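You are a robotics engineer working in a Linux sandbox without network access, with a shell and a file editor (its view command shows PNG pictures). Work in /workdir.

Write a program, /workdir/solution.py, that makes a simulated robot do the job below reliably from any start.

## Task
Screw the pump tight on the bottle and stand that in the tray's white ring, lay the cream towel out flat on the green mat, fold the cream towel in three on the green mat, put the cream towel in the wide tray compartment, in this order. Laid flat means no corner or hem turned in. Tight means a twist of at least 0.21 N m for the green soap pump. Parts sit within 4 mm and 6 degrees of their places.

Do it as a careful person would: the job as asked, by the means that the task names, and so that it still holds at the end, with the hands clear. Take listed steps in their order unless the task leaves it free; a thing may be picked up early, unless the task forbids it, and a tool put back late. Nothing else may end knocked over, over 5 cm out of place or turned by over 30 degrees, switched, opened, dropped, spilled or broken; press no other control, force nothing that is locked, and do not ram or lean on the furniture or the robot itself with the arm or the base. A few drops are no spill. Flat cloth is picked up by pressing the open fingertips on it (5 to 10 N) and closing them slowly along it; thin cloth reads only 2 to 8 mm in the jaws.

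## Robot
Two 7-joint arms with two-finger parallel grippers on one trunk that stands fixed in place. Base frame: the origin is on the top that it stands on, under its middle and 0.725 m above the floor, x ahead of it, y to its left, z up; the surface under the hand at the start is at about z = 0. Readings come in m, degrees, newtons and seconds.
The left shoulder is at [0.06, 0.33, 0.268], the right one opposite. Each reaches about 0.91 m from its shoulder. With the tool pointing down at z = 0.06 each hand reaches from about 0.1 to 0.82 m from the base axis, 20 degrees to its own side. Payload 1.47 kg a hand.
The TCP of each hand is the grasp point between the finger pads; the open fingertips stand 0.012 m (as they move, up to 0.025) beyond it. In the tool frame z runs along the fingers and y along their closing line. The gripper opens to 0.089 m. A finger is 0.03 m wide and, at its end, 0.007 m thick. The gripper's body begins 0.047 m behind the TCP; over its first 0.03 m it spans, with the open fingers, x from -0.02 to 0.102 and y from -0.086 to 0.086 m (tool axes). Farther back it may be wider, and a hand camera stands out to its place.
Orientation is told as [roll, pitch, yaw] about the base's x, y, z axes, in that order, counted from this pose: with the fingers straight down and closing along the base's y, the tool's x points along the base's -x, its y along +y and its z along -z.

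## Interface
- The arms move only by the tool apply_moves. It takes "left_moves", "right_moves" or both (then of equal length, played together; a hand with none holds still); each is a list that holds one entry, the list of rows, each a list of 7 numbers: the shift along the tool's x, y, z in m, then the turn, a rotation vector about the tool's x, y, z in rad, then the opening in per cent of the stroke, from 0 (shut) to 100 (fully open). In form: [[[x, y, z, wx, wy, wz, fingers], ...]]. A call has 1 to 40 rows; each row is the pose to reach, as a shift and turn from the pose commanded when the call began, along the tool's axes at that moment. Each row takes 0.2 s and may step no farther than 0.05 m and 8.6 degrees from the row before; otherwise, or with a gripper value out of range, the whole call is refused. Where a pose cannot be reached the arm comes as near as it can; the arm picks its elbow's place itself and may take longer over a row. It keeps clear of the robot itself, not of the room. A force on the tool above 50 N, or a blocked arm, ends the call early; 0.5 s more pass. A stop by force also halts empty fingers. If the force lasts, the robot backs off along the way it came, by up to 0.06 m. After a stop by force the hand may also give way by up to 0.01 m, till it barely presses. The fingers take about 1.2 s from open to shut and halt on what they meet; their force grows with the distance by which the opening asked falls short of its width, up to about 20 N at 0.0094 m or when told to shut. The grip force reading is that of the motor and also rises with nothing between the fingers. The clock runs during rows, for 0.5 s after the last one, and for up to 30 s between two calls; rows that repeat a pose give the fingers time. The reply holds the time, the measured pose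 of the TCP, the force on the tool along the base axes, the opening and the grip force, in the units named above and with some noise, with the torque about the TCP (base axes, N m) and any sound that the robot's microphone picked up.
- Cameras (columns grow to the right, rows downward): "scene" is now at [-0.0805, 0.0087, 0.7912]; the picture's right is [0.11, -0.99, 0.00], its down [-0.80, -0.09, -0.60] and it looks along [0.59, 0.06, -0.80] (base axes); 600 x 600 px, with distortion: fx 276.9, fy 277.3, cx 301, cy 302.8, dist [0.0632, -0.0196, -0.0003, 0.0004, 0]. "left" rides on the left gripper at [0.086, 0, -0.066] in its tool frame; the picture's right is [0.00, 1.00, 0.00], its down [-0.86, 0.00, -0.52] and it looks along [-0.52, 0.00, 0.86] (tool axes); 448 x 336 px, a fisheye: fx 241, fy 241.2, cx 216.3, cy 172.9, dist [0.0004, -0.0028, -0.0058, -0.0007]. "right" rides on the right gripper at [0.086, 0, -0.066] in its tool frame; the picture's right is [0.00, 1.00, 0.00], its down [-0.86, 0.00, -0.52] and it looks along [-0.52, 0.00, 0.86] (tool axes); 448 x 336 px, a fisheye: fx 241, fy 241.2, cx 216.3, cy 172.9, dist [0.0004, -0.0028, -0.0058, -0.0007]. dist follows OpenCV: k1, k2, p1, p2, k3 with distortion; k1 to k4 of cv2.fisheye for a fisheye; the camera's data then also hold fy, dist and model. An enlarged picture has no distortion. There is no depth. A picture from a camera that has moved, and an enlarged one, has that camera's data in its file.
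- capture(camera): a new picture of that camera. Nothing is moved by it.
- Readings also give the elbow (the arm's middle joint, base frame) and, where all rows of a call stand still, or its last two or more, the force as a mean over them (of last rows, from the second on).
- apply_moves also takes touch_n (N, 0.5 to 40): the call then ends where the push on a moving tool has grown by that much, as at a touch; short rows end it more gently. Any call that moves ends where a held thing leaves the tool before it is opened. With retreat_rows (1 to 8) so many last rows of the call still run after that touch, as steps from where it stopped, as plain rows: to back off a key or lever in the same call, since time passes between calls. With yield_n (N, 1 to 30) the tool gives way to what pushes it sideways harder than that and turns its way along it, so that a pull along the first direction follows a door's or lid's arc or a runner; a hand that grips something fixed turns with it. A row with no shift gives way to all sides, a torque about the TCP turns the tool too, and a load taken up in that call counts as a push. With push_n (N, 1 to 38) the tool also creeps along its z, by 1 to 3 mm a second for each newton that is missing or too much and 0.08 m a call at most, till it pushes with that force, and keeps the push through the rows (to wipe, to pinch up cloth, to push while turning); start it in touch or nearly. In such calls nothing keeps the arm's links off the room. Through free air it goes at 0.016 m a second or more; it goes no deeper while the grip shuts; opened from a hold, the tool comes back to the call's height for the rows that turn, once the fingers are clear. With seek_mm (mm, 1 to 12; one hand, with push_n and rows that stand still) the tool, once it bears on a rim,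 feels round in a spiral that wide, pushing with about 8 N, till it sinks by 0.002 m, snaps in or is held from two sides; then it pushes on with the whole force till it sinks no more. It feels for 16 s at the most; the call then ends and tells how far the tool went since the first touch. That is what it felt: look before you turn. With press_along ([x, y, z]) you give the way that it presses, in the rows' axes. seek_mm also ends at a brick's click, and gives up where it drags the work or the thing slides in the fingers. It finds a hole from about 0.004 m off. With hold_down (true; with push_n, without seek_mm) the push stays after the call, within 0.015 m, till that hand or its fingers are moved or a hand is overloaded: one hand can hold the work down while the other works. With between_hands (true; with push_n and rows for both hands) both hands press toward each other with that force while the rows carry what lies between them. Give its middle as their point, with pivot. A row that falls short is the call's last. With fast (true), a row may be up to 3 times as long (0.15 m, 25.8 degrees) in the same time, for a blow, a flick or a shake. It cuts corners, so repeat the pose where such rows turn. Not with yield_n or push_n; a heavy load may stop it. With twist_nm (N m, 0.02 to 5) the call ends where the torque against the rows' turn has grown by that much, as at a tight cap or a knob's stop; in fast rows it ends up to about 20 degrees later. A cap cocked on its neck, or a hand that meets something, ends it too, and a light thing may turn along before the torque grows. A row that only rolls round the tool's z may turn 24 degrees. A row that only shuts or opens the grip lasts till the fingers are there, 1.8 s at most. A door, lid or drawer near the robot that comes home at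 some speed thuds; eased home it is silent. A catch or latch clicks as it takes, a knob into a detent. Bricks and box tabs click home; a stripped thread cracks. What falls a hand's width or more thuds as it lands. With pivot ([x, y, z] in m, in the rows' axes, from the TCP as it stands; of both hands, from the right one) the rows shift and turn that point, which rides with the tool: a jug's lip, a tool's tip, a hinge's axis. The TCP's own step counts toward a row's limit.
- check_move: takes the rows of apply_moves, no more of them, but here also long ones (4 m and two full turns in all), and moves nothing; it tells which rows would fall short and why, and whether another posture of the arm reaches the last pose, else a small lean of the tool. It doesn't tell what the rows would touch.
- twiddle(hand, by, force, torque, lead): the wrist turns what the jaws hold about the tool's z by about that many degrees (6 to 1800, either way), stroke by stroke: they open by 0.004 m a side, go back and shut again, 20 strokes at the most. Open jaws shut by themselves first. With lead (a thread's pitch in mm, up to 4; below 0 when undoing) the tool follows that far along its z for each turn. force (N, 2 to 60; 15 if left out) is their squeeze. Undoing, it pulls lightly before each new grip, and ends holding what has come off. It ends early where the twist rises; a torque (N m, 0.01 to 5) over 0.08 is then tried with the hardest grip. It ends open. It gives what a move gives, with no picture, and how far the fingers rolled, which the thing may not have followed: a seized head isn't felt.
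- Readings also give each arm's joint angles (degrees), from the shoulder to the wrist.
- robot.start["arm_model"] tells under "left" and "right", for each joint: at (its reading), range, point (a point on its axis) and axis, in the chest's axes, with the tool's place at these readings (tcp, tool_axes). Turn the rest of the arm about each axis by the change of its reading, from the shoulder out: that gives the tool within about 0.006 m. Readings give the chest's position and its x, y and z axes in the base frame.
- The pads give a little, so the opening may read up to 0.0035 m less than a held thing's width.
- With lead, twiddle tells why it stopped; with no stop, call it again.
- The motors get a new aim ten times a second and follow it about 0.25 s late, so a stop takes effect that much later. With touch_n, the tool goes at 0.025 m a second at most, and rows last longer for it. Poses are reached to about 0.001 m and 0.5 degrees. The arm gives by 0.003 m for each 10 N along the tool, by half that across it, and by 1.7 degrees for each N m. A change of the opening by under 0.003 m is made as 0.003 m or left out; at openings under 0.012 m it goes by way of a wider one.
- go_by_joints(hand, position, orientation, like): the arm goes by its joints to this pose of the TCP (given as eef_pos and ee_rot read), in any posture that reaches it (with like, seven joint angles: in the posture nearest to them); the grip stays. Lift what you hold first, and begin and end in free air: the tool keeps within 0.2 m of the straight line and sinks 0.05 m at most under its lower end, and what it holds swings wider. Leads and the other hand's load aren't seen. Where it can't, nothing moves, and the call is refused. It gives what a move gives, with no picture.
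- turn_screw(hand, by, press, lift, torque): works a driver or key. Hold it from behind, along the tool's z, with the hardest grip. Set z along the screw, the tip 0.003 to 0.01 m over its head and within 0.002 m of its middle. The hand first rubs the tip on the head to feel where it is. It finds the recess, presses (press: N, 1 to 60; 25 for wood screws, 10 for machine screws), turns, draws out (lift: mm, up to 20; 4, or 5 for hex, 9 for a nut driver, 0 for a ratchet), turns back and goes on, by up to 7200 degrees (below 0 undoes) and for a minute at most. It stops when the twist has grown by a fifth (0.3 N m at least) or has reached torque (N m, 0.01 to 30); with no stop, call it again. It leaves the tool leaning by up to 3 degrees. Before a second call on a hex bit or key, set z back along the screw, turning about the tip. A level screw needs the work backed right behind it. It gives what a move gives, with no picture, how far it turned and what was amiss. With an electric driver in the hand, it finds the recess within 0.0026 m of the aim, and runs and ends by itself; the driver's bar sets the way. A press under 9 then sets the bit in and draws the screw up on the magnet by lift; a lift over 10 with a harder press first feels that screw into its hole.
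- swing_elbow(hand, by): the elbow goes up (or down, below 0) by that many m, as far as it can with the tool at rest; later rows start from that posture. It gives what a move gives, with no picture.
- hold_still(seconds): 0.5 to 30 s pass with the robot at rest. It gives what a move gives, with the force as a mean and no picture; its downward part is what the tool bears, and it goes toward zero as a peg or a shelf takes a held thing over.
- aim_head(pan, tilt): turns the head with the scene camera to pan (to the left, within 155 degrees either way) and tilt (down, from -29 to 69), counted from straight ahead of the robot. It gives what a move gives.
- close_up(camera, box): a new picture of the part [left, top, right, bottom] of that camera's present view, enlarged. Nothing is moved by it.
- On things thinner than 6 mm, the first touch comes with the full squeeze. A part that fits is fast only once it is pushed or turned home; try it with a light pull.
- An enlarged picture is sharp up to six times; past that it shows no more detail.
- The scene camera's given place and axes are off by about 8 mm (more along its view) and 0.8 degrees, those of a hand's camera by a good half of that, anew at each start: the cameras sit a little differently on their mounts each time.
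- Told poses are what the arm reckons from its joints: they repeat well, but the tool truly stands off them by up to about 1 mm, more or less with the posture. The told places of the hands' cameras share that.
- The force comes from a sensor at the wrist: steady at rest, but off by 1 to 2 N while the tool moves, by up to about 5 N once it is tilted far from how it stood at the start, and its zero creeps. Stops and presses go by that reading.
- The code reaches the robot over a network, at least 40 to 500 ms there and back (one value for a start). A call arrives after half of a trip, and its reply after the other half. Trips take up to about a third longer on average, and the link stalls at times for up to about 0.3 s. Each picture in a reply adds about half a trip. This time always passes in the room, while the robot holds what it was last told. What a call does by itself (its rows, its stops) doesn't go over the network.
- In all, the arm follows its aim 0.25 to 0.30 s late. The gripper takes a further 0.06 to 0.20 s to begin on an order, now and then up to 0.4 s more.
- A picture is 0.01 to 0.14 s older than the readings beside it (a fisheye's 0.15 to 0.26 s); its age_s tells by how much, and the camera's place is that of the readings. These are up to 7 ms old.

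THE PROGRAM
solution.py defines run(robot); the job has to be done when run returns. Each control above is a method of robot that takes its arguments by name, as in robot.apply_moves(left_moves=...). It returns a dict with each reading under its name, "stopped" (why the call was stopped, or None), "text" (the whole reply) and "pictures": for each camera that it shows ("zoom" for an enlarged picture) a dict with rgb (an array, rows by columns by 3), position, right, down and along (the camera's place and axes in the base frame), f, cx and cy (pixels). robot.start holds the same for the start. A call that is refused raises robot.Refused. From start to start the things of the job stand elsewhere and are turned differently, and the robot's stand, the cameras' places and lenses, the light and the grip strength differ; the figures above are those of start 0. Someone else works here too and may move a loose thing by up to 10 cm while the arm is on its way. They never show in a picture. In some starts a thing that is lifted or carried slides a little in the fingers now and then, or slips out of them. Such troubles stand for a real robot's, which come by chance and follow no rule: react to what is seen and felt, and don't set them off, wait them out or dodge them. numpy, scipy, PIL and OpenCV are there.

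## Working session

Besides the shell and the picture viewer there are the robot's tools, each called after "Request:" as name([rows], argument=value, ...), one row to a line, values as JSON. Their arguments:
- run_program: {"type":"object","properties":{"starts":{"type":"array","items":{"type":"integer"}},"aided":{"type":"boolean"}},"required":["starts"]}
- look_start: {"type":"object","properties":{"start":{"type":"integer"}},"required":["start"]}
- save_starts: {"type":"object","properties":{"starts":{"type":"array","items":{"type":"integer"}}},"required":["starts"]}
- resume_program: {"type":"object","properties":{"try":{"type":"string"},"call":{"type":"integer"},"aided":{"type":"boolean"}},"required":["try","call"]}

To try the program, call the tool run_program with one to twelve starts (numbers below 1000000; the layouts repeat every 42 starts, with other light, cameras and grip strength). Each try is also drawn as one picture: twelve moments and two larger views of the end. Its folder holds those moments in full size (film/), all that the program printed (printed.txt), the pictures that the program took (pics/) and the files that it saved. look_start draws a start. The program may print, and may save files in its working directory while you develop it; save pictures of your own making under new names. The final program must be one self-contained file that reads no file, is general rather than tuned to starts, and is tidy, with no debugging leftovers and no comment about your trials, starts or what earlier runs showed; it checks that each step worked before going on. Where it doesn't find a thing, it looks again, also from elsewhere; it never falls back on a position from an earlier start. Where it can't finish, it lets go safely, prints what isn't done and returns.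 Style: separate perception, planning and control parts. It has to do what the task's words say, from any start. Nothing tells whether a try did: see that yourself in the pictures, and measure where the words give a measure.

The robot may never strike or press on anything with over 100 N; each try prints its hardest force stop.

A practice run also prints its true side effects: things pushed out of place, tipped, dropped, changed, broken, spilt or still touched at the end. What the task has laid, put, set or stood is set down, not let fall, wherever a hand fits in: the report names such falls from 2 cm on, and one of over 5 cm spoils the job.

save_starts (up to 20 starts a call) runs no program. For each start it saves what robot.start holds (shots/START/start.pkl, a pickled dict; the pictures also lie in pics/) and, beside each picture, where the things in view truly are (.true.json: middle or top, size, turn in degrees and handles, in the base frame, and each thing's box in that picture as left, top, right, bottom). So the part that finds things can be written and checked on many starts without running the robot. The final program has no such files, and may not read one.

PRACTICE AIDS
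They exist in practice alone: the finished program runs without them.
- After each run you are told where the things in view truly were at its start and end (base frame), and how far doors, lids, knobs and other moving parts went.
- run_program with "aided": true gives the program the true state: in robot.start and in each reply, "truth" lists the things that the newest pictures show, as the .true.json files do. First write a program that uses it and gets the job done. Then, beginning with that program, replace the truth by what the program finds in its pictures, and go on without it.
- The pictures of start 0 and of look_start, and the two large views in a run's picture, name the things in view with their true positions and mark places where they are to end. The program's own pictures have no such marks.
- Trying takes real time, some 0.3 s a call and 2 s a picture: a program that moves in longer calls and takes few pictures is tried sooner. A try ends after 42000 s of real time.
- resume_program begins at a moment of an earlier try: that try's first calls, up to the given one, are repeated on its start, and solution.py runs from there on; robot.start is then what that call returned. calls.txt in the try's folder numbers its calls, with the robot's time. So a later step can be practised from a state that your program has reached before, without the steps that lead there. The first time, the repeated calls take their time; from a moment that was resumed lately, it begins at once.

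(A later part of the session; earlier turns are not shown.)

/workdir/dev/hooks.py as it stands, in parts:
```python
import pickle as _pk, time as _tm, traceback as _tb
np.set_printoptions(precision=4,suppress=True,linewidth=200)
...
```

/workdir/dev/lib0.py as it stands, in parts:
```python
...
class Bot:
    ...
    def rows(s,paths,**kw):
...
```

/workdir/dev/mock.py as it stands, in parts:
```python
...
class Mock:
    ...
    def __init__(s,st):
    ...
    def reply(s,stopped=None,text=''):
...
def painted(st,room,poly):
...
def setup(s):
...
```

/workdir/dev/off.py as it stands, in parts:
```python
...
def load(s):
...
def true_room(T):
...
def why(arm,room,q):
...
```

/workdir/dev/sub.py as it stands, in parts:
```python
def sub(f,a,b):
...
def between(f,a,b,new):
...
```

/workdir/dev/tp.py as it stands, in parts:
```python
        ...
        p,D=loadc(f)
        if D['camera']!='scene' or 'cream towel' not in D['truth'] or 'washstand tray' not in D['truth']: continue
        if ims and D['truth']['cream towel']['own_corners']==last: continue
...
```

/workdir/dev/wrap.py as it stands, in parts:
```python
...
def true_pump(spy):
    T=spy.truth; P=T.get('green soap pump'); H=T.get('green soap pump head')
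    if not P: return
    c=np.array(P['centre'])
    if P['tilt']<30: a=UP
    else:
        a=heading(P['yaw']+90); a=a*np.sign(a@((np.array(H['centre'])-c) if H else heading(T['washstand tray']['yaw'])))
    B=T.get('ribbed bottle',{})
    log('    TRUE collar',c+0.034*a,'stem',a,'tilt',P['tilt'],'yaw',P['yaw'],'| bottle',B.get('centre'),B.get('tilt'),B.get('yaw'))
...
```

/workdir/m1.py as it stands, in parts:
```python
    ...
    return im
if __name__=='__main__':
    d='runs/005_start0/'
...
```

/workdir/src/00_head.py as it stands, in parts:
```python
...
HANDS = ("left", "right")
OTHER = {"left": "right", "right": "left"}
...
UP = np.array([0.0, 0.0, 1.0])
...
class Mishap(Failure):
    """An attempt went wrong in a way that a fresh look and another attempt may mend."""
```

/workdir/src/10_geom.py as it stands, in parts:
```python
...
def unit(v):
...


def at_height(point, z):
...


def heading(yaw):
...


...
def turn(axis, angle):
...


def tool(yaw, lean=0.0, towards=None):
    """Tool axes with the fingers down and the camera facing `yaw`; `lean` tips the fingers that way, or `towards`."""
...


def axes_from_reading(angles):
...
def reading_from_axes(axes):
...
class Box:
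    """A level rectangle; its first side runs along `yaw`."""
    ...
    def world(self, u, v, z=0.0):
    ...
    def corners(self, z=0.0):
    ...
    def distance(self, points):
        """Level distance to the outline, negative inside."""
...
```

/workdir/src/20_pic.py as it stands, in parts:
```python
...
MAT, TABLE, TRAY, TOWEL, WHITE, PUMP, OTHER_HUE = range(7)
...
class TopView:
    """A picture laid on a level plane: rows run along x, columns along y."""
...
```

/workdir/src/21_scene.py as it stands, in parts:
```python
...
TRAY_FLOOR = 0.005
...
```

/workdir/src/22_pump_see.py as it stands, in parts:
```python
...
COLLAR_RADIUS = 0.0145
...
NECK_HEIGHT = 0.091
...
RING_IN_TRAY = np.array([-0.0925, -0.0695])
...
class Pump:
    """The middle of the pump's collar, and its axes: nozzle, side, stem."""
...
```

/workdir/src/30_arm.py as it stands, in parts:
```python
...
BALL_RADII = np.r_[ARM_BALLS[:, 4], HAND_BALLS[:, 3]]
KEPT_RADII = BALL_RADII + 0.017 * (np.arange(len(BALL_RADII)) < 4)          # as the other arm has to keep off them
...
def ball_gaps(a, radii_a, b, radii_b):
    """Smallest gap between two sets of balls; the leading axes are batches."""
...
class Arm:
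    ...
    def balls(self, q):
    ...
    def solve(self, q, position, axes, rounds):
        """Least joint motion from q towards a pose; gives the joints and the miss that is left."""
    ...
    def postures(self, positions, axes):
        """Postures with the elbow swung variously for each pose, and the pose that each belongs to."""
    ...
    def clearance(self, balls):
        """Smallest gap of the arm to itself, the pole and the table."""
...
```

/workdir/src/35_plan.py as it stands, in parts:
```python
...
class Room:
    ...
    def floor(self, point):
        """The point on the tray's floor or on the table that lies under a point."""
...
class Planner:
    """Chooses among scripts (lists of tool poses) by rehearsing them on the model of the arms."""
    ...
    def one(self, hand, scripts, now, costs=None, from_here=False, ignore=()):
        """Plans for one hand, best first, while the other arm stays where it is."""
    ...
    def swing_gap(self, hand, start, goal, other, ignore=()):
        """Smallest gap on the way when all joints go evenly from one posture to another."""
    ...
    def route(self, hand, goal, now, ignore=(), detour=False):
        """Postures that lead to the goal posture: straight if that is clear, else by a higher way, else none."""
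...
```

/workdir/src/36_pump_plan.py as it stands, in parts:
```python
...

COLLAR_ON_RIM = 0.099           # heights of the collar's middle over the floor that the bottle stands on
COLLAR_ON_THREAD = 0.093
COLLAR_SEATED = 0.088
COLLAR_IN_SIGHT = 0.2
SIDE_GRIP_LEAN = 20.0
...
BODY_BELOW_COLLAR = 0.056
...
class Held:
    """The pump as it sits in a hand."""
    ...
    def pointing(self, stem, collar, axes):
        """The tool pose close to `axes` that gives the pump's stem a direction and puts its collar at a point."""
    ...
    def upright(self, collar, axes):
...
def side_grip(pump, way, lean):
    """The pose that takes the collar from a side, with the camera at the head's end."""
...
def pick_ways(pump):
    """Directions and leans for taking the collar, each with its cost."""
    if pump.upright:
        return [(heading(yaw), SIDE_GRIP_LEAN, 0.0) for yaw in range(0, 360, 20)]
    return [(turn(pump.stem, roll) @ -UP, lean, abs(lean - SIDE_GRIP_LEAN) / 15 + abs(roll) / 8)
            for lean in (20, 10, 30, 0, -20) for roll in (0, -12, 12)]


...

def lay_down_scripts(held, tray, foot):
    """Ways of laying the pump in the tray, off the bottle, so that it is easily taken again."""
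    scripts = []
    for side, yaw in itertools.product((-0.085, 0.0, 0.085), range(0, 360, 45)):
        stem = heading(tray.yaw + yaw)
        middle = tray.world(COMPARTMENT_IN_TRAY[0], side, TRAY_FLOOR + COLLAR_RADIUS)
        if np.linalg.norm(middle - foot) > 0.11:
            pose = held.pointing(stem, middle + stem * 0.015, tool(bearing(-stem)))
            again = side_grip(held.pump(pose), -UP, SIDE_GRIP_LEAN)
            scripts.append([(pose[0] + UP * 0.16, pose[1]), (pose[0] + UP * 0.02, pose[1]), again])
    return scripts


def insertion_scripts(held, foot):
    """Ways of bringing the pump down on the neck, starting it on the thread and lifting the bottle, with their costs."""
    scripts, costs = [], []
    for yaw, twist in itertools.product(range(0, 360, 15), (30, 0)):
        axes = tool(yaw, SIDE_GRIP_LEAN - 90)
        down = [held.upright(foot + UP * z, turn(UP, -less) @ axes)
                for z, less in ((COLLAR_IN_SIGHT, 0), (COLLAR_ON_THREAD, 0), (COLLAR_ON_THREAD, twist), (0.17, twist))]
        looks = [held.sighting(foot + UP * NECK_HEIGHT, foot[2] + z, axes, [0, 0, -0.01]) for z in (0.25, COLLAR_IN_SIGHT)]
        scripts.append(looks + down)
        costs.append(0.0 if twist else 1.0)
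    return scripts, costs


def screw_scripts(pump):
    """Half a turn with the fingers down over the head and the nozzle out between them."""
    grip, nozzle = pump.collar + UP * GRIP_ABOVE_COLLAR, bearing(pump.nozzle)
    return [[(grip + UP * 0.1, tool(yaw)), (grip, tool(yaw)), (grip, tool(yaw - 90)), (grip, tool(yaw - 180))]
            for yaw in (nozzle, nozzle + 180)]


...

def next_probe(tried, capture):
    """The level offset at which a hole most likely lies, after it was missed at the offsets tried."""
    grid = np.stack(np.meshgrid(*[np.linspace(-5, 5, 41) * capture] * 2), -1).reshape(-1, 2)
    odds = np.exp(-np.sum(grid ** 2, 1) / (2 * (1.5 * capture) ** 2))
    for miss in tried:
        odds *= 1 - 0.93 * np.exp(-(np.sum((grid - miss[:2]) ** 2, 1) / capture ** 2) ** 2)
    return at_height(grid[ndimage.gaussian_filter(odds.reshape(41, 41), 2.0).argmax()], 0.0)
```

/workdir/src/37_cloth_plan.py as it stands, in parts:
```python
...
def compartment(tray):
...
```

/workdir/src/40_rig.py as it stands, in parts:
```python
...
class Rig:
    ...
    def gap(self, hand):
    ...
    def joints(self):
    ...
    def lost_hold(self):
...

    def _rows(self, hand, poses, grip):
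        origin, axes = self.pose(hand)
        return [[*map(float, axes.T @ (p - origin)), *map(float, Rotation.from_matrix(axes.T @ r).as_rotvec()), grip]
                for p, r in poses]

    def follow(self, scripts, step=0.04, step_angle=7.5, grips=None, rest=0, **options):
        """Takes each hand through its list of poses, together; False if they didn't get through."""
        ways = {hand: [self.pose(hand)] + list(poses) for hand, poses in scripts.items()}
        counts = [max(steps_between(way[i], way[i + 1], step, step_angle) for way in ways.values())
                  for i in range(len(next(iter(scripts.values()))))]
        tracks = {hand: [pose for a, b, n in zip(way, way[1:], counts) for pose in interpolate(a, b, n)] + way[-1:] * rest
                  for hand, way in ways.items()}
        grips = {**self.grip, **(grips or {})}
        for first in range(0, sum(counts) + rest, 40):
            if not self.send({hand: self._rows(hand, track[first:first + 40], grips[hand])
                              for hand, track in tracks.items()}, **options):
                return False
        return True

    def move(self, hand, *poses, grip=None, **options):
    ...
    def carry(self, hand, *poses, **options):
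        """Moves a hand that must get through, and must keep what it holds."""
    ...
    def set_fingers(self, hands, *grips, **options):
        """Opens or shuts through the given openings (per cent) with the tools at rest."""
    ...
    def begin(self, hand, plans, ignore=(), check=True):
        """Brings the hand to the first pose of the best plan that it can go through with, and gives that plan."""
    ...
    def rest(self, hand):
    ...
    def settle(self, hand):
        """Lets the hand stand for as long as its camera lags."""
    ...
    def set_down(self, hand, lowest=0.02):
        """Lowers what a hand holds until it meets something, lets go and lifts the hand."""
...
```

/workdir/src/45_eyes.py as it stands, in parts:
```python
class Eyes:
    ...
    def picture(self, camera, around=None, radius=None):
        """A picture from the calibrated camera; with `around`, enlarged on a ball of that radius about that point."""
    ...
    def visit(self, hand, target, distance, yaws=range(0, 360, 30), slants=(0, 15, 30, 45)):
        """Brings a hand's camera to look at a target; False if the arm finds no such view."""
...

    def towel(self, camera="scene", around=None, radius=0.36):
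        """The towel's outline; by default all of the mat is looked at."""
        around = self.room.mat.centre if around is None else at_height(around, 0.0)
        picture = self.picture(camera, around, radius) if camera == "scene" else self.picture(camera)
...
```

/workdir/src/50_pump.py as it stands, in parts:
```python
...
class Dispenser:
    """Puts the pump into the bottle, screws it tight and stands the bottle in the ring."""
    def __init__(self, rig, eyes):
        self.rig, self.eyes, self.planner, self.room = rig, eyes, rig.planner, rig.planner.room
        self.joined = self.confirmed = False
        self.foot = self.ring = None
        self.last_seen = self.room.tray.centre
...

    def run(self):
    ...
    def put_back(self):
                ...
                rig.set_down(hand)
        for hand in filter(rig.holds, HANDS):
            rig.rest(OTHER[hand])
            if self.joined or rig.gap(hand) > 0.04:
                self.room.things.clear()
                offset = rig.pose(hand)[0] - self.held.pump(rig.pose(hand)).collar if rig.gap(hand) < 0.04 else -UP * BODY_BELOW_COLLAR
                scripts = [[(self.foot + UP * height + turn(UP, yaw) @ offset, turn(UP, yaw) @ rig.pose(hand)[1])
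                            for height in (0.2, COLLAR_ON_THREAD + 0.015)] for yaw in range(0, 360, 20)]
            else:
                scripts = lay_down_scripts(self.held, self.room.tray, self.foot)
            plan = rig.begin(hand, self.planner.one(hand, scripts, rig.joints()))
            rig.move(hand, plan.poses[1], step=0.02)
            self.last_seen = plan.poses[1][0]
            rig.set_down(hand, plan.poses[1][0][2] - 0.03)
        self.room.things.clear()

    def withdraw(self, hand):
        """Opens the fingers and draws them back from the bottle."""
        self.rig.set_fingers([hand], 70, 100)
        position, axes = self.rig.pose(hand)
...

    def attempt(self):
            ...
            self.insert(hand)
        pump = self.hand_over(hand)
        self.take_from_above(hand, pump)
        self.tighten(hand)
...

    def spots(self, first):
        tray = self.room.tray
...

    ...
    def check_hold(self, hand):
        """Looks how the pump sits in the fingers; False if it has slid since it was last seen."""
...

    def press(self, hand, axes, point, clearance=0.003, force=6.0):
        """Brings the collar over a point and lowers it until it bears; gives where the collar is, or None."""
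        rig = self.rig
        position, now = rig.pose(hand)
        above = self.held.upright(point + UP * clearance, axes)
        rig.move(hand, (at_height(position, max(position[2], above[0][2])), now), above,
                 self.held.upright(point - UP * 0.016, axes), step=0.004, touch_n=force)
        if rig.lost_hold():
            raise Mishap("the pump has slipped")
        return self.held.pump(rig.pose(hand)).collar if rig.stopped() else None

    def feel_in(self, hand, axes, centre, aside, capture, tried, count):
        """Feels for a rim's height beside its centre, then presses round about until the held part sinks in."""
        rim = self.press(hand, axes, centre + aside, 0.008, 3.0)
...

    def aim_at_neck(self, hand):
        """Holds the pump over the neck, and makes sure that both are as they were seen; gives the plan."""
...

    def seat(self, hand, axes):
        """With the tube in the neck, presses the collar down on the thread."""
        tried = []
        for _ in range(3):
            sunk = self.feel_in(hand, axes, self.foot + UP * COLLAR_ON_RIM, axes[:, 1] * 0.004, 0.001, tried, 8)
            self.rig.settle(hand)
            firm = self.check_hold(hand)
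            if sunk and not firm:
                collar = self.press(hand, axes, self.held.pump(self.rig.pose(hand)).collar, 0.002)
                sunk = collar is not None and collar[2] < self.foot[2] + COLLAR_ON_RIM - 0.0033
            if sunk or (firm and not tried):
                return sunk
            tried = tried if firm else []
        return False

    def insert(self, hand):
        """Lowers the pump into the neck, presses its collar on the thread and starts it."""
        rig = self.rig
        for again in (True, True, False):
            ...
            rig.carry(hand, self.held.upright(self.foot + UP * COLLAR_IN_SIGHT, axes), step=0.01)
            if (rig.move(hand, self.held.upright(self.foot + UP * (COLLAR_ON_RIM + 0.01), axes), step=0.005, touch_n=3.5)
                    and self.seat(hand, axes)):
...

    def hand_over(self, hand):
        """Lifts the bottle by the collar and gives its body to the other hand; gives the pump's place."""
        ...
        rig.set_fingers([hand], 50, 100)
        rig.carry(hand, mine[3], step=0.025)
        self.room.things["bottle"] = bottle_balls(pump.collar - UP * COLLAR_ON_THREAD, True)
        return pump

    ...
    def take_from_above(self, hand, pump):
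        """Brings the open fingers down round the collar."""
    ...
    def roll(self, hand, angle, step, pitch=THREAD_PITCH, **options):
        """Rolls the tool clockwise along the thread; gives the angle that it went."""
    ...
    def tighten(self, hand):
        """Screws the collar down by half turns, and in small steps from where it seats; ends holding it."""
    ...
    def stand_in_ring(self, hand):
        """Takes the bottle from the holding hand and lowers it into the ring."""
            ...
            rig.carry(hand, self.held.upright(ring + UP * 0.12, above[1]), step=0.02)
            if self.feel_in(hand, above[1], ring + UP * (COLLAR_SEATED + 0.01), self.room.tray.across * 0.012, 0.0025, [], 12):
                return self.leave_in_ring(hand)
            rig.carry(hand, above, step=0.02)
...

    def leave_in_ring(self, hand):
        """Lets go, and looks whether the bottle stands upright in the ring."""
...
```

```bash
cd /workdir && cat dev/off.py; ls runs/021_start12 | head -50 | tr '\n' ' '; grep -n "STATE" runs/021_start12/log.txt | cut -c1-200; tail -n 5 runs/021_start12/calls.txt | cut -c1-300; grep "LEAVE fit_pump" runs/021_start12/log.txt | tail -n 2
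```

```text
# offline helper: loads the library
import glob,pickle,json,sys
src=''.join(open(f).read() for f in sorted(glob.glob('/workdir/src/[0-8]*.py')))
exec(compile(src,'lib','exec'),globals())
np.set_printoptions(precision=4,suppress=True,linewidth=200)
def load(s):
    st=pickle.load(open(f'/workdir/shots/{s}/start.pkl','rb')); T={}
    for f in sorted(glob.glob(f'/workdir/shots/{s}/pics/*.true.json')):
        d=json.load(open(f))
        for t in (d if isinstance(d,list) else d.get('things',d.get('truth',[]))): T[t['name']]=t
    return st,T
def true_room(T):
    room=Room()
    room.mat=Box(T['green mat']['top'],T['green mat']['yaw'],T['green mat']['size'])
    t=T['washstand tray']; room.tray=Box(t['centre'],t['yaw'],t['size'][:2])
    if 'ribbed bottle' in T:
        c=T['ribbed bottle']['centre']; room.things['bottle']=np.array([[c[0],c[1],z,r] for z,r in((0.025,0.028),(0.055,0.028),(0.085,0.018))])
    return room
def why(arm,room,q):
    b=arm.balls(q); radii, elbow, wrist, hand = BALL_RADII, FIRST_ELBOW_BALL, FIRST_WRIST_BALL, FIRST_HAND_BALL
    return dict(wrist_base=ball_gaps(b[:, wrist:], radii[wrist:], b[:, :elbow], radii[:elbow]),
      hand_fore=ball_gaps(b[:, hand:], radii[hand:], b[:, elbow:wrist + 2], radii[elbow:wrist + 2]) + 0.01,
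      pole=ball_gaps(b[:, 4:], radii[4:], POLE_BALLS[:, :3], POLE_BALLS[:, 3]),room=room.gap(b),joints=arm.room_in_joints(q))
def loadpic(f,fix=True):
    d=pickle.load(open(f,'rb')); p=Picture(d['pic']); p=Picture(d['pic'],colour_cast([p])); T=d['truth']
    if fix:
        room=true_room(T); mat,err=calibrate([(d['camera'],p.axes,p)],room.mat); p=corrected(p,p.axes,err[d['camera']])
        ch=turn(UP,room.mat.yaw-mat.yaw); p=p.carried(ch,room.mat.centre-ch@mat.centre)
    return p,T
def draw_outline(o,scale=0.6):
    im=np.clip(o.view.colours*1.4,0,255).astype(np.uint8)[:,:,::-1].copy()
    f=lambda P:tuple(int(round(v)) for v in((np.asarray(P)[:2]-o.view.origin[:2])/o.view.cell)[::-1])
    im[o.unseen]=im[o.unseen]//2+np.array([100,0,0],np.uint8)
    for q in o.points[::2]: cv2.circle(im,f(q),0,(0,255,255),-1)
    for c in o.corners: cv2.line(im,f(c.point),f(c.point+heading(c.inward)*0.025),(0,0,255),2)
    for _,a,b in o.long_sides()[:1]: cv2.line(im,f(a.point),f(b.point),(0,255,0),1)
    im=im[::-1,::-1].copy(); n=len(im)
    for c in o.corners:
        x,y=f(c.point); cv2.putText(im,f'{c.fault:.1f}',(n-x,n-y),0,0.6,(255,255,255),2)
    return im
def loadc(f):
    d=pickle.load(open(f,'rb')); return Picture(d['pic'],d['cast']),d
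c031.pkl c033.pkl c034.pkl c037.pkl c040.pkl c043.pkl c048.pkl c050.pkl calls.txt film film.png log.txt p003.pkl p003.png p006.pkl p006.png p008.pkl p008.png p011.pkl p011.png p014.pkl p014.png p017.pkl p017.png p021.pkl p021.png p024.pkl p024.png p027.pkl p027.png p031.pkl p031.png p033.pkl p033.png p034.pkl p034.png p037.pkl p037.png p040.pkl p040.png p043.pkl p043.png p048.pkl p048.png p050.pkl p050.png pics printed.txt solution.py 31:STATE {'errors': {'scene': [0.00567066847325511, 0.0065385316710792766, 0.0033885561011590772, 0.0036075169759721168, 0.01486630709818374, -0.0031793113111106656], 'left': [-0.0009561883118899934, 
51 74.4 s apply_moves
52 77.1 s apply_moves
53 79.1 s apply_moves
54 81.2 s apply_moves
55 83.8 s apply_moves
LEAVE fit_pump Pump(c=[ 0.2318 -0.297   0.0196],stem=[-0.9727 -0.2165 -0.0839],noz=100,m=0.86)
LEAVE fit_pump Pump(c=[ 0.232  -0.2968  0.0191],stem=[-0.9679 -0.2315 -0.0975],noz=102,m=0.89)
```

```bash
cd /workdir && cat > /tmp/a.py <<'E'
exec(open('/workdir/dev/off.py').read())
st,T=load(12); room=true_room(T); pl=Planner(st,room)
d=pickle.load(open('runs/021_start12/c050.pkl','rb')); now=d['joints']; arm=pl.arms['right']
ax=axes_from_reading([0,14.5,13.2])
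q=now['right'][None]
for z in (0.034,0.1,0.15,0.1987): q,m=arm.solve(q,np.array([[0.2330,-0.2963,z]]),ax[None],10)
now['right']=q[0]; print(np.degrees(q),why(arm,room,q), np.degrees(now['left']))
stem=unit([-0.9679,-0.2315,-0.0975]); noz=unit(np.cross(np.cross(stem,heading(102)),stem))
print(Pump.__init__.__code__.co_varnames)
pump=Pump(np.array([0.232,-0.2968,0.0191]),np.column_stack([noz,np.cross(stem,noz),stem]))
held=Held((np.array([0.2337,-0.2966,0.0338]),ax),pump); held.collar[1]=0
foot=np.array([0.283,-0.415,0.005])
sc,co=insertion_scripts(held,foot)
plans=pl.one('right',sc,now,co,ignore=['bottle']); print(len(plans))
for p in plans[:8]: print(p.index,p.merit,np.degrees(p.joints[0]).round(),len(pl.route('right',p.joints[0],now)))
print(pl.swing_gap('right',q[0],q[0],now['left']))
sc=lay_down_scripts(held,room.tray,foot); print(len(sc),len(pl.one('right',sc,now)))
E
python3 /tmp/a.py
```

```text
[[  51.586   -57.7345  -32.3051  157.2959  -21.2357   90.5572 -154.4775]] {'wrist_base': array([0.0331]), 'hand_fore': array([0.0666]), 'pole': array([0.1993]), 'room': array([0.04]), 'joints': array([0.3582])} [  0.  -31.9  -0.1  99.8   0.5  40.3  -0.3]
('self', 'collar', 'axes', 'match')
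0
0.03310097371839723
8 0
```

```bash
cd /workdir && cat >> /tmp/a.py <<'E'
print('----')
sc,co=insertion_scripts(held,foot)
for i in range(1,len(sc),4):
    s=sc[i]; out=[]
    for k in (0,1,3,5):
        q,o=arm.postures(s[k][0][None],s[k][1][None])
        if not len(q): out.append('  noIK '); continue
        del_=room.things.pop('bottle',None); w=why(arm,room,q); m=np.min(list(w.values()),0); j=m.argmax()
        out.append(f"{m[j]:.3f} {min(w,key=lambda a:w[a][j])} cl={arm.clearance(arm.balls(q))[j]:.3f}")
    print((i//2)*15,s[3][0],out)
E
python3 /tmp/a.py | sed -n '/----/,$p'
```

```text
----
0 [ 0.2975 -0.415   0.0949] ['0.005 room cl=0.037', '0.056 room cl=0.049', '-0.021 room cl=-0.048', '0.040 room cl=0.029']
30 [ 0.2955 -0.4078  0.0949] ['0.034 room cl=0.066', '0.067 hand_fore cl=0.059', '-0.025 room cl=-0.048', '0.031 room cl=0.029']
60 [ 0.2902 -0.4025  0.0949] ['0.067 hand_fore cl=0.067', '0.054 room cl=0.059', '-0.041 room cl=-0.054', '0.024 room cl=0.029']
90 [ 0.283  -0.4005  0.0949] ['0.058 hand_fore cl=0.058', '0.067 hand_fore cl=0.059', '-0.035 room cl=-0.048', '0.024 room cl=0.029']
120 [ 0.2758 -0.4025  0.0949] ['-0.005 pole cl=-0.005', '0.026 wrist_base cl=0.026', '-0.044 room cl=-0.048', '0.024 room cl=0.029']
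150 [ 0.2705 -0.4078  0.0949] ['-0.041 wrist_base cl=-0.041', '-0.044 wrist_base cl=-0.044', '-0.062 wrist_base cl=-0.062', '-0.055 wrist_base cl=-0.055']
180 [ 0.2685 -0.415   0.0949] ['-0.021 room cl=-0.020', '-0.022 wrist_base cl=-0.022', '-0.017 wrist_base cl=-0.048', '-0.009 wrist_base cl=-0.009']
210 [ 0.2705 -0.4222  0.0949] ['-0.032 room cl=-0.011', '0.014 room cl=0.040', '-0.003 room cl=-0.048', '0.021 wrist_base cl=0.021']
240 [ 0.2758 -0.4275  0.0949] ['-0.034 room cl=0.044', '0.033 room cl=0.059', '-0.003 room cl=-0.048', '0.052 room cl=0.029']
270 [ 0.283  -0.4295  0.0949] ['-0.046 room cl=0.066', '-0.001 room cl=0.059', '-0.001 room cl=-0.048', '0.052 room cl=0.029']
300 [ 0.2902 -0.4275  0.0949] ['-0.030 room cl=-0.027', '0.010 hand_fore cl=0.010', '-0.003 room cl=-0.048', '0.052 room cl=0.017']
330 [ 0.2955 -0.4222  0.0949] ['  noIK ', '0.047 hand_fore cl=0.010', '-0.015 room cl=-0.077', '0.030 room cl=0.008']
```

```bash
cd /workdir && cat >> /tmp/a.py <<'E'
print('=====')
room=pl.room=true_room(T)
sc=lay_down_scripts(held,room.tray,foot)
for s in sc:
    out=[]
    for k in (0,1,2):
        q,o=arm.postures(s[k][0][None],s[k][1][None])
        if not len(q): out.append('  noIK '); continue
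        w=why(arm,room,q); m=np.min(list(w.values()),0); j=m.argmax()
        out.append(f"{m[j]:.3f} {min(w,key=lambda a:w[a][j])} cl={arm.clearance(arm.balls(q))[j]:.3f} oth={ball_gaps(arm.balls(q)[j],BALL_RADII,pl.arms['left'].balls(now['left'][None])[0],KEPT_RADII):.3f}")
    print(s[1][0],reading_from_axes(s[1][1]).round(),reading_from_axes(s[2][1]).round(),out)
E
python3 /tmp/a.py | sed -n '/=====/,$p'; sed -n 1,60p src/22_pump_see.py
```

```text
=====
[ 0.2318 -0.2675  0.054 ] [-0. 20. 11.] [ -0. -20.  11.] ['0.050 wrist_base cl=0.050 oth=0.418', '0.059 wrist_base cl=0.059 oth=0.428', '  noIK ']
[ 0.2368 -0.2751  0.054 ] [-0. 20. 56.] [  0. -20.  56.] ['0.066 wrist_base cl=0.066 oth=0.417', '0.067 hand_fore cl=0.067 oth=0.400', '  noIK ']
[ 0.2457 -0.2769  0.054 ] [ -0.  20. 101.] [  0. -20. 101.] ['0.067 hand_fore cl=0.067 oth=0.393', '0.051 wrist_base cl=0.051 oth=0.367', '-0.017 room cl=0.012 oth=0.379']
[ 0.2533 -0.2719  0.054 ] [ -0.  20. 146.] [  0. -20. 146.] ['0.027 room cl=0.066 oth=0.407', '  noIK ', '0.034 room cl=0.054 oth=0.386']
[ 0.2551 -0.263   0.054 ] [  -0.   20. -169.] [   0.  -20. -169.] ['-0.013 room cl=0.041 oth=0.412', '  noIK ', '0.034 room cl=0.054 oth=0.384']
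[ 0.2501 -0.2554  0.054 ] [  -0.   20. -124.] [   0.  -20. -124.] ['-0.055 room cl=0.050 oth=0.397', '  noIK ', '0.034 room cl=0.054 oth=0.384']
[ 0.2412 -0.2536  0.054 ] [ -0.  20. -79.] [  0. -20. -79.] ['0.017 room cl=0.043 oth=0.374', '0.004 wrist_base cl=0.004 oth=0.375', '0.034 room cl=0.054 oth=0.334']
[ 0.2336 -0.2586  0.054 ] [ -0.  20. -34.] [  0. -20. -34.] ['0.038 room cl=0.067 oth=0.412', '0.067 hand_fore cl=0.067 oth=0.402', '  noIK ']
# ---------------------------------------------------------------- perception: the pump, the bottle and the ring

def hoop(radius, height, out=0.0):
    angles = np.linspace(0, 2 * np.pi, 24, endpoint=False)
    return np.column_stack([out + radius * np.cos(angles), radius * np.sin(angles), np.full(24, height)])


# The pump's parts as convex shapes, green or not, from the collar's middle: x along the nozzle, z up the stem.
PUMP_PARTS = [(np.vstack([hoop(*h) for h in part]), green) for part, green in (
    ([(0.0147, -0.0086), (0.0147, 0.0061), (0.0122, 0.0086)], 1),
    ([(0.0147, 0.0061)], 1),
    ([(0.0089, 0.0086), (0.0089, 0.0117)], 0),
    ([(0.0066, 0.0244), (0.0066, 0.0335)], 1),
    ([(0.0086, 0.0325), (0.0086, 0.0386), (0.0061, 0.0411), (0.003, 0.0345, 0.0295), (0.003, 0.0386, 0.0295)], 1))]
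PUMP_GREEN_MIDDLE = np.array([0.003, 0.0, 0.013])
COLLAR_RADIUS = 0.0145
BOTTLE_RADIUS = 0.025
NECK_HEIGHT = 0.091
# White circles: radius, how far beside it the white has ended, and height over the floor that they stand on.
NECK_CIRCLES = [(0.011, 0.0022, NECK_HEIGHT), (0.013, 0.003, 0.0745)]
BOTTLE_CIRCLES = NECK_CIRCLES + [(0.0205, 0.005, 0.004)]
RING_CIRCLE = (0.029, 0.0045, 0.007)
RING_IN_TRAY = np.array([-0.0925, -0.0695])
COMPARTMENT_IN_TRAY = np.array([0.035, 0.0])
COMPARTMENT_SIZE = np.array([0.178, 0.306])


class Pump:
    """The middle of the pump's collar, and its axes: nozzle, side, stem."""

    def __init__(self, collar, axes, match=0.0):
        self.collar, self.axes, self.match = collar, axes, match
        self.nozzle, self.stem = axes[:, 0], axes[:, 2]
        self.upright = self.stem[2] > 0.7

    def moved(self, change, frame):
        return Pump(self.collar + frame @ change[:3], Rotation.from_rotvec(frame @ change[3:], degrees=True).as_matrix() @ self.axes)


class PumpView:
    """Matches the pump's shape to the green and to the edges in a picture."""

    def __init__(self, picture):
        self.picture = picture
        colours = cv2.GaussianBlur(picture.rgb.astype(np.float32), (0, 0), 1.2)
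        hues, kind = picture.hues(colours), picture.surfaces(colours)
        neutral = colours / np.exp([picture.cast[0], 0.0, picture.cast[1]])
        green = neutral[..., 1] > 1.55 * neutral[..., ::2].max(-1) + 2
        ground = np.isin(kind, (TABLE, TRAY)) | ((colours.max(-1) > 16) & (hues[..., 0] > 0.1))
        self.evidence = np.select([green, ground, kind == MAT], [1.0, -1.0, -0.4], -0.1).astype(np.float32)
        self.green = max(green.sum(), 1)
        slopes = np.stack(np.gradient(np.log(colours + 5), axis=(1, 0)), -1)
        size = np.sqrt(np.sum(slopes ** 2, (2, 3)))
        slopes /= (np.maximum(ndimage.maximum_filter(size, 5), 0.04))[..., None, None]
        u, v = slopes[..., 0], slopes[..., 1]
        self.edges = cv2.GaussianBlur(np.stack([(u * u - v * v).sum(-1), 2 * (u * v).sum(-1)], -1), (0, 0), 2.5)

    def match(self, pump):
        """How well the green fills the pump's shape, and how well edges follow the outlines of its parts."""
        shape, lines = np.zeros(self.evidence.shape, np.uint8), []
```

```bash
cd /workdir && cat > /tmp/ed.py <<'E'
exec(open('/workdir/dev/sub.py').read())
f='src/36_pump_plan.py'
sub(f,'''COLLAR_ON_RIM = 0.099           # heights of the collar's middle over the floor that the bottle stands on
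COLLAR_ON_THREAD = 0.093
''','''COLLAR_ON_RIM = 0.0985          # heights of the collar's middle over the floor that the bottle stands on
COLLAR_ON_THREAD = 0.092
''')
between(f,'def lay_down_scripts','def insertion_scripts','''def lay_down_scripts(held, spots):
    """Ways of laying the pump down at one of the spots so that it is easily taken again."""
    scripts = []
    for spot, yaw in itertools.product(spots, range(0, 360, 45)):
        stem = heading(yaw)
        pose = held.pointing(stem, spot + UP * COLLAR_RADIUS + stem * 0.015, tool(yaw + 180))
        again = side_grip(held.pump(pose), -UP, SIDE_GRIP_LEAN)
        scripts.append([(pose[0] + UP * 0.16, pose[1]), (pose[0] + UP * 0.02, pose[1]), again])
    return scripts


''')
sub(f,'(grip, tool(yaw - 180))]','(grip, tool(yaw - 178))]')
sub(f,'for lean in (20, 10, 30, 0, -20) for roll','for lean in (20, 10, 30, 0, -20) for roll')
between(f,'def next_probe','@@@','') if False else None
s=open(f).read(); s=s[:s.index('def next_probe')]+'''def next_probe(misses, spread):
    """The level offset at which a hole most likely lies, after misses (offset, how far off it must have been)."""
    grid = np.stack(np.meshgrid(*[np.linspace(-3.5, 3.5, 43) * spread] * 2), -1).reshape(-1, 2)
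    odds = np.exp(-np.sum(grid ** 2, 1) / (2 * spread ** 2))
    for offset, capture in misses:
        odds *= 1 - 0.93 * np.exp(-(np.sum((grid - offset[:2]) ** 2, 1) / capture ** 2) ** 2)
    return at_height(grid[ndimage.gaussian_filter(odds.reshape(43, 43), 2.0).argmax()], 0.0)


'''
open(f,'w').write(s)
E
cat dev/sub.py; python3 /tmp/ed.py; grep -n "ENTER feel_in\|touch_n\|LEAVE feel_in" -A0 runs/021_start{43,63,28,11,29}/log.txt | awk -F'log.txt:' '{print substr($1,10), $2}' | grep -A6 "0.0025" | cut -c1-150 | head -50
```

```text
def sub(f,a,b):
    f='/workdir/src/'+f; s=open(f).read(); assert s.count(a)==1,(f,s.count(a),a); open(f,'w').write(s.replace(a,b))
def between(f,a,b,new):
    f='/workdir/src/'+f; s=open(f).read(); i=s.index(a); j=s.index(b,i) if b else len(s); open(f,'w').write(s[:i]+new+s[j:])
start43/ 217:ENTER feel_in (right,[..],[ 0.4971 -0.0022  0.103 ],[ 0.0117 -0.0028  0.    ],0.0025,())
start43/ 218:#115 apply {'touch_n': 3.0} t=200.1/850 r p=[0.5094,-0.005,0.1179] r=[-0.2,0.0,99.9] F=[0.0,0.2,1.2] T=[-0.04,0.02,0.01] g=0.0288/27.8
 
start43/ 220:#116 apply {'touch_n': 6.0} t=203.0/863 r p=[0.4975,-0.0016,0.1079] r=[-0.3,0.0,100.4] F=[0.1,0.3,0.8] T=[-0.02,-0.01,0.0] g=0.0288/27.9
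 
start43/ 222:LEAVE feel_in True
 
--
start63/ 249:ENTER feel_in (right,[..],[ 0.3165 -0.2209  0.103 ],[ 0.0111 -0.0045  0.    ],0.0025,())
start63/ 250:#123 apply {'touch_n': 3.0} t=214.2/888 r p=[0.328,-0.2245,0.1174] r=[-0.3,0.1,60.1] F=[-0.1,-0.3,0.5] T=[0.02,0.01,0.0] g=0.0288/27.6
 
start63/ 252:#124 apply {'touch_n': 6.0} t=217.0/904 r p=[0.3166,-0.2206,0.1074] r=[-0.3,0.1,59.6] F=[0.0,-0.4,0.4] T=[0.05,0.0,0.0] g=0.0288/27.8
 
start63/ 254:LEAVE feel_in True
 
--
start28/ 238:ENTER feel_in (right,[..],[ 0.3264 -0.4135  0.103 ],[-0.0049  0.011   0.    ],0.0025,())
start28/ 239:#125 apply {'touch_n': 3.0} t=207.1/939 r p=[0.3212,-0.4028,0.1187] r=[0.1,0.0,-99.8] F=[0.3,0.2,-0.2] T=[0.01,0.1,-0.01] g=0.0288/23.8
 
start28/ 241:#126 apply {'touch_n': 6.0} t=209.6/953 r p=[0.3261,-0.4138,0.1088] r=[-0.4,0.4,-100.3] F=[-0.2,-0.1,0.4] T=[0.01,0.06,-0.01] g=0.0288/24
 
start28/ 243:LEAVE feel_in True
 
--
start11/ 355:ENTER feel_in (right,[..],[0.3293 0.0553 0.103 ],[-0.0019 -0.0118  0.    ],0.0025,())
start11/ 356:#179 apply {'touch_n': 3.0} t=301.4/1279 r p=[0.3281,0.044,0.119] r=[-0.3,-0.3,99.8] F=[0.2,0.0,0.8] T=[-0.01,0.05,0.0] g=0.0288/27.9
 
start11/ 358:#180 apply {'touch_n': 6.0} t=303.9/1289 r p=[0.3287,0.0554,0.1089] r=[-0.3,-0.2,100.3] F=[0.1,-0.1,0.5] T=[0.02,0.01,0.01] g=0.0288/27.9
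 
start11/ 360:LEAVE feel_in True
 
--
start29/ 347:ENTER feel_in (right,[..],[ 0.4762 -0.4358  0.103 ],[-0.0005 -0.012   0.    ],0.0025,())
start29/ 348:#172 apply {'touch_n': 3.0} t=301.8/1142 r p=[0.4756,-0.4475,0.118] r=[0.0,0.2,159.9] F=[-0.5,-0.1,1.2] T=[0.0,0.01,-0.02] g=0.0289/28.1
 
start29/ 350:#173 apply {'touch_n': 6.0} t=304.3/1153 r p=[0.4767,-0.4357,0.1081] r=[-0.1,-0.3,159.9] F=[-0.6,0.2,0.9] T=[0.02,0.0,-0.03] g=0.0289/27.
 
start29/ 352:LEAVE feel_in TrueTraceback (most recent call last):
  File "/tmp/ed.py", line 3, in <module>
    sub(f,'''COLLAR_ON_RIM = 0.099           # heights of the collar's middle over the floor that the bottle stands on
    ~~~^^^^^^^^^^^^^^^^^^^^^^^^^^^^^^^^^^^^^^^^^^^^^^^^^^^^^^^^^^^^^^^^^^^^^^^^^^^^^^^^^^^^^^^^^^^^^^^^^^^^^^^^^^^^^^^
    COLLAR_ON_THREAD = 0.093
    ^^^^^^^^^^^^^^^^^^^^^^^^
    ''','''COLLAR_ON_RIM = 0.0985          # heights of the collar's middle over the floor that the bottle stands on
    ^^^^^^^^^^^^^^^^^^^^^^^^^^^^^^^^^^^^^^^^^^^^^^^^^^^^^^^^^^^^^^^^^^^^^^^^^^^^^^^^^^^^^^^^^^^^^^^^^^^^^^^^^^^^^^^^
    COLLAR_ON_THREAD = 0.092
    ^^^^^^^^^^^^^^^^^^^^^^^^
    ''')
    ^^^^
  File "<string>", line 2, in sub
FileNotFoundError: [Errno 2] No such file or directory: '/workdir/src/src/36_pump_plan.py'
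```

```bash
cd /workdir && sed -i "s#f='src/36_pump_plan.py'#f='36_pump_plan.py'#; s#s=open(f).read(); s=s\[:s.index#f='src/'+f; s=open(f).read(); s=s[:s.index#" /tmp/ed.py && python3 /tmp/ed.py && cat > /tmp/ed.py <<'E'
exec(open('/workdir/dev/sub.py').read())
f='50_pump.py'
sub(f,'self.joined = self.confirmed = False','self.joined = self.tight = self.confirmed = False')
between(f,'        for hand in filter(rig.holds, HANDS):\n            rig.rest(OTHER[hand])\n            if self.joined or','    def withdraw','''        for hand in filter(rig.holds, HANDS):
            rig.rest(OTHER[hand])
            position, axes = rig.pose(hand)
            if self.joined:
                self.room.things.clear()
                by_body = rig.gap(hand) > 0.04
                offset = -UP * BODY_BELOW_COLLAR if by_body else position - self.held.pump((position, axes)).collar
                scripts = [[(self.foot + UP * height + turn(UP, yaw) @ offset, turn(UP, yaw) @ axes)
                            for height in (0.2, 0.15 if by_body else COLLAR_ON_THREAD + 0.015)] for yaw in range(0, 360, 20)]
            else:
                scripts = lay_down_scripts(self.held, self.eyes.free_spots(0.075))
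            plan = rig.begin(hand, self.planner.one(hand, scripts, rig.joints()))
            rig.move(hand, plan.poses[1], step=0.02)
            self.last_seen = plan.poses[1][0]
            rig.set_down(hand)
        self.room.things.clear()

''')
between(f,'        pump = self.hand_over(hand)\n','    def spots','''        self.take_from_above(hand, self.hand_over(hand))
        if self.tight:
            self.rig.set_fingers([hand], 45, 0)
        else:
            self.tighten(hand)
            self.tight = True
        self.stand_in_ring(hand)

''')
between(f,'    def press(self','    def aim_at_neck','''    def press(self, hand, axes, point, clearance=0.003, force=6.0):
        """Lifts the collar clear, brings it over a point and lowers it until it bears; gives where it is then."""
        rig = self.rig
        position, now = rig.pose(hand)
        rise = max(point[2] + clearance - self.held.pump((position, now)).collar[2], 0.003)
        above = self.held.upright(point, axes)
        rig.move(hand, (position + UP * rise, now), (at_height(above[0], position[2] + rise), above[1]),
                 self.held.upright(point - UP * 0.016, axes), step=0.004, touch_n=force)
        if rig.lost_hold():
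            raise Mishap("the pump has slipped")
        return self.held.pump(rig.pose(hand)).collar

''')
between(f,'    def seat(self','    def insert','''    def seat(self, hand, axes):
        """With the tube in the neck, presses the collar down round about until it sinks onto the thread."""
        rim, misses = self.foot + UP * COLLAR_ON_RIM, []
        half_way = (COLLAR_ON_THREAD - COLLAR_ON_RIM) / 2
        for probe in range(1, 19):
            offset = self.press(hand, axes, rim + next_probe(misses, 0.0016)) - rim
            if offset[2] < half_way + 0.001 or probe % 6 == 0:
                self.rig.settle(hand)
                if not self.check_hold(hand):
                    misses = []
                    offset = self.press(hand, axes, self.held.pump(self.rig.pose(hand)).collar) - rim
                height = self.held.pump(self.rig.pose(hand)).collar[2] - rim[2]
                if height < half_way:
                    return height > -0.013
            misses.append((offset, 0.001 if offset[2] < 0.005 else 0.003))
        return False

''')
sub(f,'(COLLAR_ON_RIM + 0.01), axes)','(COLLAR_ON_RIM + 0.015), axes)')
sub(f,'        rig.carry(hand, mine[3], step=0.025)\n','        rig.move(hand, mine[3], step=0.025)\n')
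sub(f,'''            if self.feel_in(hand, above[1], ring + UP * (COLLAR_SEATED + 0.01), self.room.tray.across * 0.012, 0.0025, [], 12):
''','''            if self.feel_into_ring(hand, above[1]):
''')
sub(f,'''    def leave_in_ring(self''','''    def feel_into_ring(self, hand, axes):
        """Feels for the height of the ring's rim, then presses round about until the bottle sinks in."""
        expected, misses = self.ring + UP * (COLLAR_SEATED + 0.01), []
        rim = at_height(expected, self.press(hand, axes, expected + self.room.tray.across * 0.012, 0.008, 3.0)[2])
        for _ in range(12 if abs(rim[2] - expected[2]) < 0.008 else 0):
            offset = self.press(hand, axes, rim + next_probe(misses, 0.004)) - rim
            if offset[2] < -0.006:
                return True
            misses.append((offset, 0.0025))
        return False

    def leave_in_ring(self''')
f='45_eyes.py'
sub(f,'''    def towel(self''','''    def free_spots(self, radius):
        """Places in the wide compartment and on the mat with nothing on the floor around them."""
        room = self.room
        view = TopView(self.picture("scene"), (room.mat.centre + room.tray.centre) / 2, 0.5, 0.005)
        bare = ndimage.distance_transform_edt(ndimage.binary_closing(view.kind == MAT, iterations=2)) * view.cell
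        in_tray = compartment(room.tray).world([-0.085, 0.0, 0.085], [0, 0, 0], TRAY_FLOOR)
        on_mat = [spot for spot in view.points[::12, ::12][bare[::12, ::12] > radius] if room.mat.distance(spot) < 0]
        spots = list(in_tray) + sorted(on_mat, key=lambda spot: np.linalg.norm(spot - [0.45, 0, 0]))[:4]
        return [spot for spot in spots if all(np.linalg.norm(thing[0, :2] - spot[:2]) > radius + 0.035 for thing in room.things.values())]

    def towel(self''')
f='40_rig.py'
between(f,'    def _rows(self','    def follow','''    def _rows(self, hand, poses, grip):
        (origin, axes), rows, last = self.pose(hand), [], np.zeros(3)
        for position, target in poses:
            spin = Rotation.from_matrix(axes.T @ target).as_rotvec()
            if np.linalg.norm(spin - last) > np.pi:
                spin -= 2 * np.pi * unit(spin)
            rows.append([*map(float, axes.T @ (position - origin)), *map(float, spin), grip])
            last = spin
        return rows

''')
E
python3 /tmp/ed.py; grep -n "class\|def " src/22_pump_see.py
```

```text
3:def hoop(radius, height, out=0.0):
28:class Pump:
31:    def __init__(self, collar, axes, match=0.0):
36:    def moved(self, change, frame):
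40:class PumpView:
43:    def __init__(self, picture):
58:    def match(self, pump):
73:    def find(self, spot, floor, with_bottle):
89:def fit_pump(views, guess, spread, frame=None):
93:    def match(x):
97:    def improve(x, size, weights):
107:def green_spots(picture, centre, radius):
117:def find_circles(picture, centre, reach, circles):
124:    def contrast(inner, on, outer):
142:def oriented_tray(tray, ring):
```

```bash
cd /workdir && cat > dev/pmock.py <<'E'
# dry run of the pump job on the kinematic mock: pmock.py tilt shift start...
exec(open('/workdir/dev/mock.py').read())
import time,warnings; warnings.filterwarnings('ignore')
def dry(s,tilt,shift):
    m,rig,eyes,cl,T=setup(s); room=rig.planner.room; room.things={}; rng=np.random.default_rng(s)
    P=T['green soap pump']; a=heading(P['yaw']+90); a=a*np.sign(a@heading(T['washstand tray']['yaw']))
    W=dict(pump=Pump(np.array(P['centre'])+0.031*a,np.column_stack([np.cross(UP,a),UP,a]) ,0.9),foot=at_height(T['ribbed bottle']['centre'],0.005),by=None,holder=None,joined=False)
    if shift:
        comp=compartment(room.tray)
        for _ in range(200):
            d=at_height(rng.uniform(-0.1,0.1,2),0); k=rng.integers(2); p=W['pump'].collar+d*k; f=W['foot']+d*(1-k)
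            if np.linalg.norm(d)<0.1 and room.tray.distance(f)<-0.035 and room.tray.distance(np.array([p+0.04*a,p-0.085*a])).max()<-0.02 and min(np.linalg.norm((p+t*a-f)[:2]) for t in(-0.08,-0.04,0,0.04))>0.06: break
        W['pump']=Pump(p,W['pump'].axes,0.9); W['foot']=f
    ring=room.tray.world(*RING_IN_TRAY,TRAY_FLOOR); real=m.apply_moves
    def pump():
        if W['by']: p=W['held'].pump(m.pose(W['by'])); W['pump']=Pump(p.collar,p.axes,0.9)
        return W['pump']
    def apply_moves(twist_nm=None,**k):
        pump(); r=real(**k)
        for h in HANDS:
            if h+'_moves' not in k: continue
            g=k[h+'_moves'][0][-1][6]; pos,ax=m.pose(h)
            if g>0 and W['by']==h:
                p=pump(); W['by']=None
                if not W['holder'] and not W['joined']: W['pump']=Pump(at_height(p.collar,room.floor(p.collar)[2]+0.0145),p.axes,0.9)
            if g>0 and W['holder']==h: W['holder']=None
            if g==0:
                d=np.linalg.norm(pos-pump().collar)
                if W['by']==h or (d<0.03 and W['holder']!=h):
                    if W['by']!=h:
                        p=pump()
                        if not p.upright: p=Pump(p.collar,turn(ax[:,1],-tilt)@p.axes)
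                        W['by']=h; W['held']=Held((pos,ax),p)
                    m.g[h]=0.029
                elif d<0.07: m.g[h]=0.047; W['holder']=h
        return m.reply(r['stopped'],r['text'])
    m.apply_moves=apply_moves
    globals()['fit_pump']=lambda *a,**k:pump()
    eyes.pump_view=lambda *a:None; eyes.ring_near=lambda *a:ring; eyes.neck_near=lambda *a,**k:W['foot']; eyes.pump_near=lambda *a:pump()
    def bottle_near(h,spot): return W['foot'] if eyes.visit(h,W['foot']+UP*NECK_HEIGHT,0.22) else None
    eyes.bottle_near=bottle_near
    eyes.picture=lambda *a:painted(m.start,room,[np.array(c)*[1,1,0] for c in Box(T['cream towel']['centre'],0,[0.22,0.22]).corners()])
    D=Dispenser(rig,eyes); D.upright_pump=lambda *a:pump()
    def press(h,axes,point,clearance=0.003,force=6):
        z=W['foot'][2]+COLLAR_ON_THREAD if not D.tight else point[2] if force==3 else ring[2]+COLLAR_SEATED
        rig.carry(h,D.held.upright(at_height(point,z),axes)); W['joined']=True; return at_height(point,z)
    D.press=press
    def tighten(h): rig.set_fingers([h],45,0); D.roll(h,178,8,pitch=0); rig.set_fingers([h],100); D.roll(h,-178,8,pitch=0); rig.set_fingers([h],0); D.roll(h,rng.uniform(10,170),8,pitch=0)
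    D.tighten=tighten
    out=[]; globals()['print']=lambda *a:out.append(a[-1]); t0=time.time()
    try: D.run(); res='ok'
    except Failure as e:
        import traceback; res='FAIL '+str(e)+' '+'>'.join(f.name for f in traceback.extract_tb(e.__traceback__)[2:])
    del globals()['print']
    print(s,res,f't={m.t:.0f} cpu={time.time()-t0:.0f}',[str(o)+':'+'>'.join(f.name for f in __import__('traceback').extract_tb(o.__traceback__)[2:-1]) for o in out][:3],m.short[:2],flush=True)
if __name__=='__main__':
    for s in sys.argv[3:]: dry(int(s),float(sys.argv[1]),int(sys.argv[2]))
E
export OMP_NUM_THREADS=1 OPENBLAS_NUM_THREADS=1; (python3 dev/pmock.py 10 0 $(seq 0 20) > /tmp/p1.txt 2>&1 &  python3 dev/pmock.py 10 0 $(seq 21 41) > /tmp/p2.txt 2>&1; wait); cat /tmp/p1.txt /tmp/p2.txt | cut -c1-250
```

```text
0 ok t=94 cpu=5 [] []
1 ok t=96 cpu=7 [] []
2 ok t=100 cpu=5 [] []
3 ok t=95 cpu=5 [] []
4 ok t=98 cpu=7 [] []
5 ok t=96 cpu=8 [] []
6 ok t=95 cpu=5 [] []
7 ok t=97 cpu=7 [] []
8 ok t=95 cpu=5 [] []
9 ok t=97 cpu=5 [] []
10 ok t=98 cpu=5 [] []
11 ok t=93 cpu=4 [] []
12 ok t=127 cpu=9 ['the right arm finds no way:insert>aim_at_neck'] []
13 ok t=103 cpu=6 [] []
14 ok t=95 cpu=5 [] []
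15 ok t=95 cpu=6 [] []
16 ok t=100 cpu=5 [] []
17 ok t=96 cpu=8 [] []
18 ok t=95 cpu=5 [] []
19 ok t=95 cpu=8 [] []
20 ok t=97 cpu=5 [] []
21 ok t=93 cpu=8 [] []
22 ok t=93 cpu=5 [] []
23 ok t=94 cpu=6 [] []
24 ok t=98 cpu=6 [] []
25 ok t=93 cpu=5 [] []
26 ok t=92 cpu=7 [] []
27 ok t=94 cpu=5 [] []
28 ok t=98 cpu=5 [] []
29 ok t=95 cpu=5 [] []
30 ok t=101 cpu=4 [] []
31 ok t=100 cpu=8 [] []
32 ok t=93 cpu=5 [] []
33 ok t=96 cpu=7 [] []
34 ok t=93 cpu=5 [] []
35 ok t=101 cpu=5 [] []
36 ok t=91 cpu=5 [] []
37 ok t=97 cpu=5 [] []
38 ok t=96 cpu=6 [] []
39 ok t=103 cpu=4 [] []
40 ok t=96 cpu=6 [] []
41 ok t=97 cpu=5 [] []
```

```bash
cd /workdir && export OMP_NUM_THREADS=1 OPENBLAS_NUM_THREADS=1; (python3 dev/pmock.py 0 1 $(seq 0 29) > /tmp/p1.txt 2>&1 &  python3 dev/pmock.py 12 1 $(seq 30 59) > /tmp/p2.txt 2>&1; wait); cat /tmp/p1.txt /tmp/p2.txt | grep -v "ok.*\[\] \[\]" | cut -c1-350
```

```text
12 ok t=127 cpu=8 ['the right arm finds no way:insert>aim_at_neck'] []
13 ok t=145 cpu=7 ['the right arm finds no way:insert>aim_at_neck'] []
54 ok t=128 cpu=8 ['the right arm finds no way:insert>aim_at_neck'] []
```

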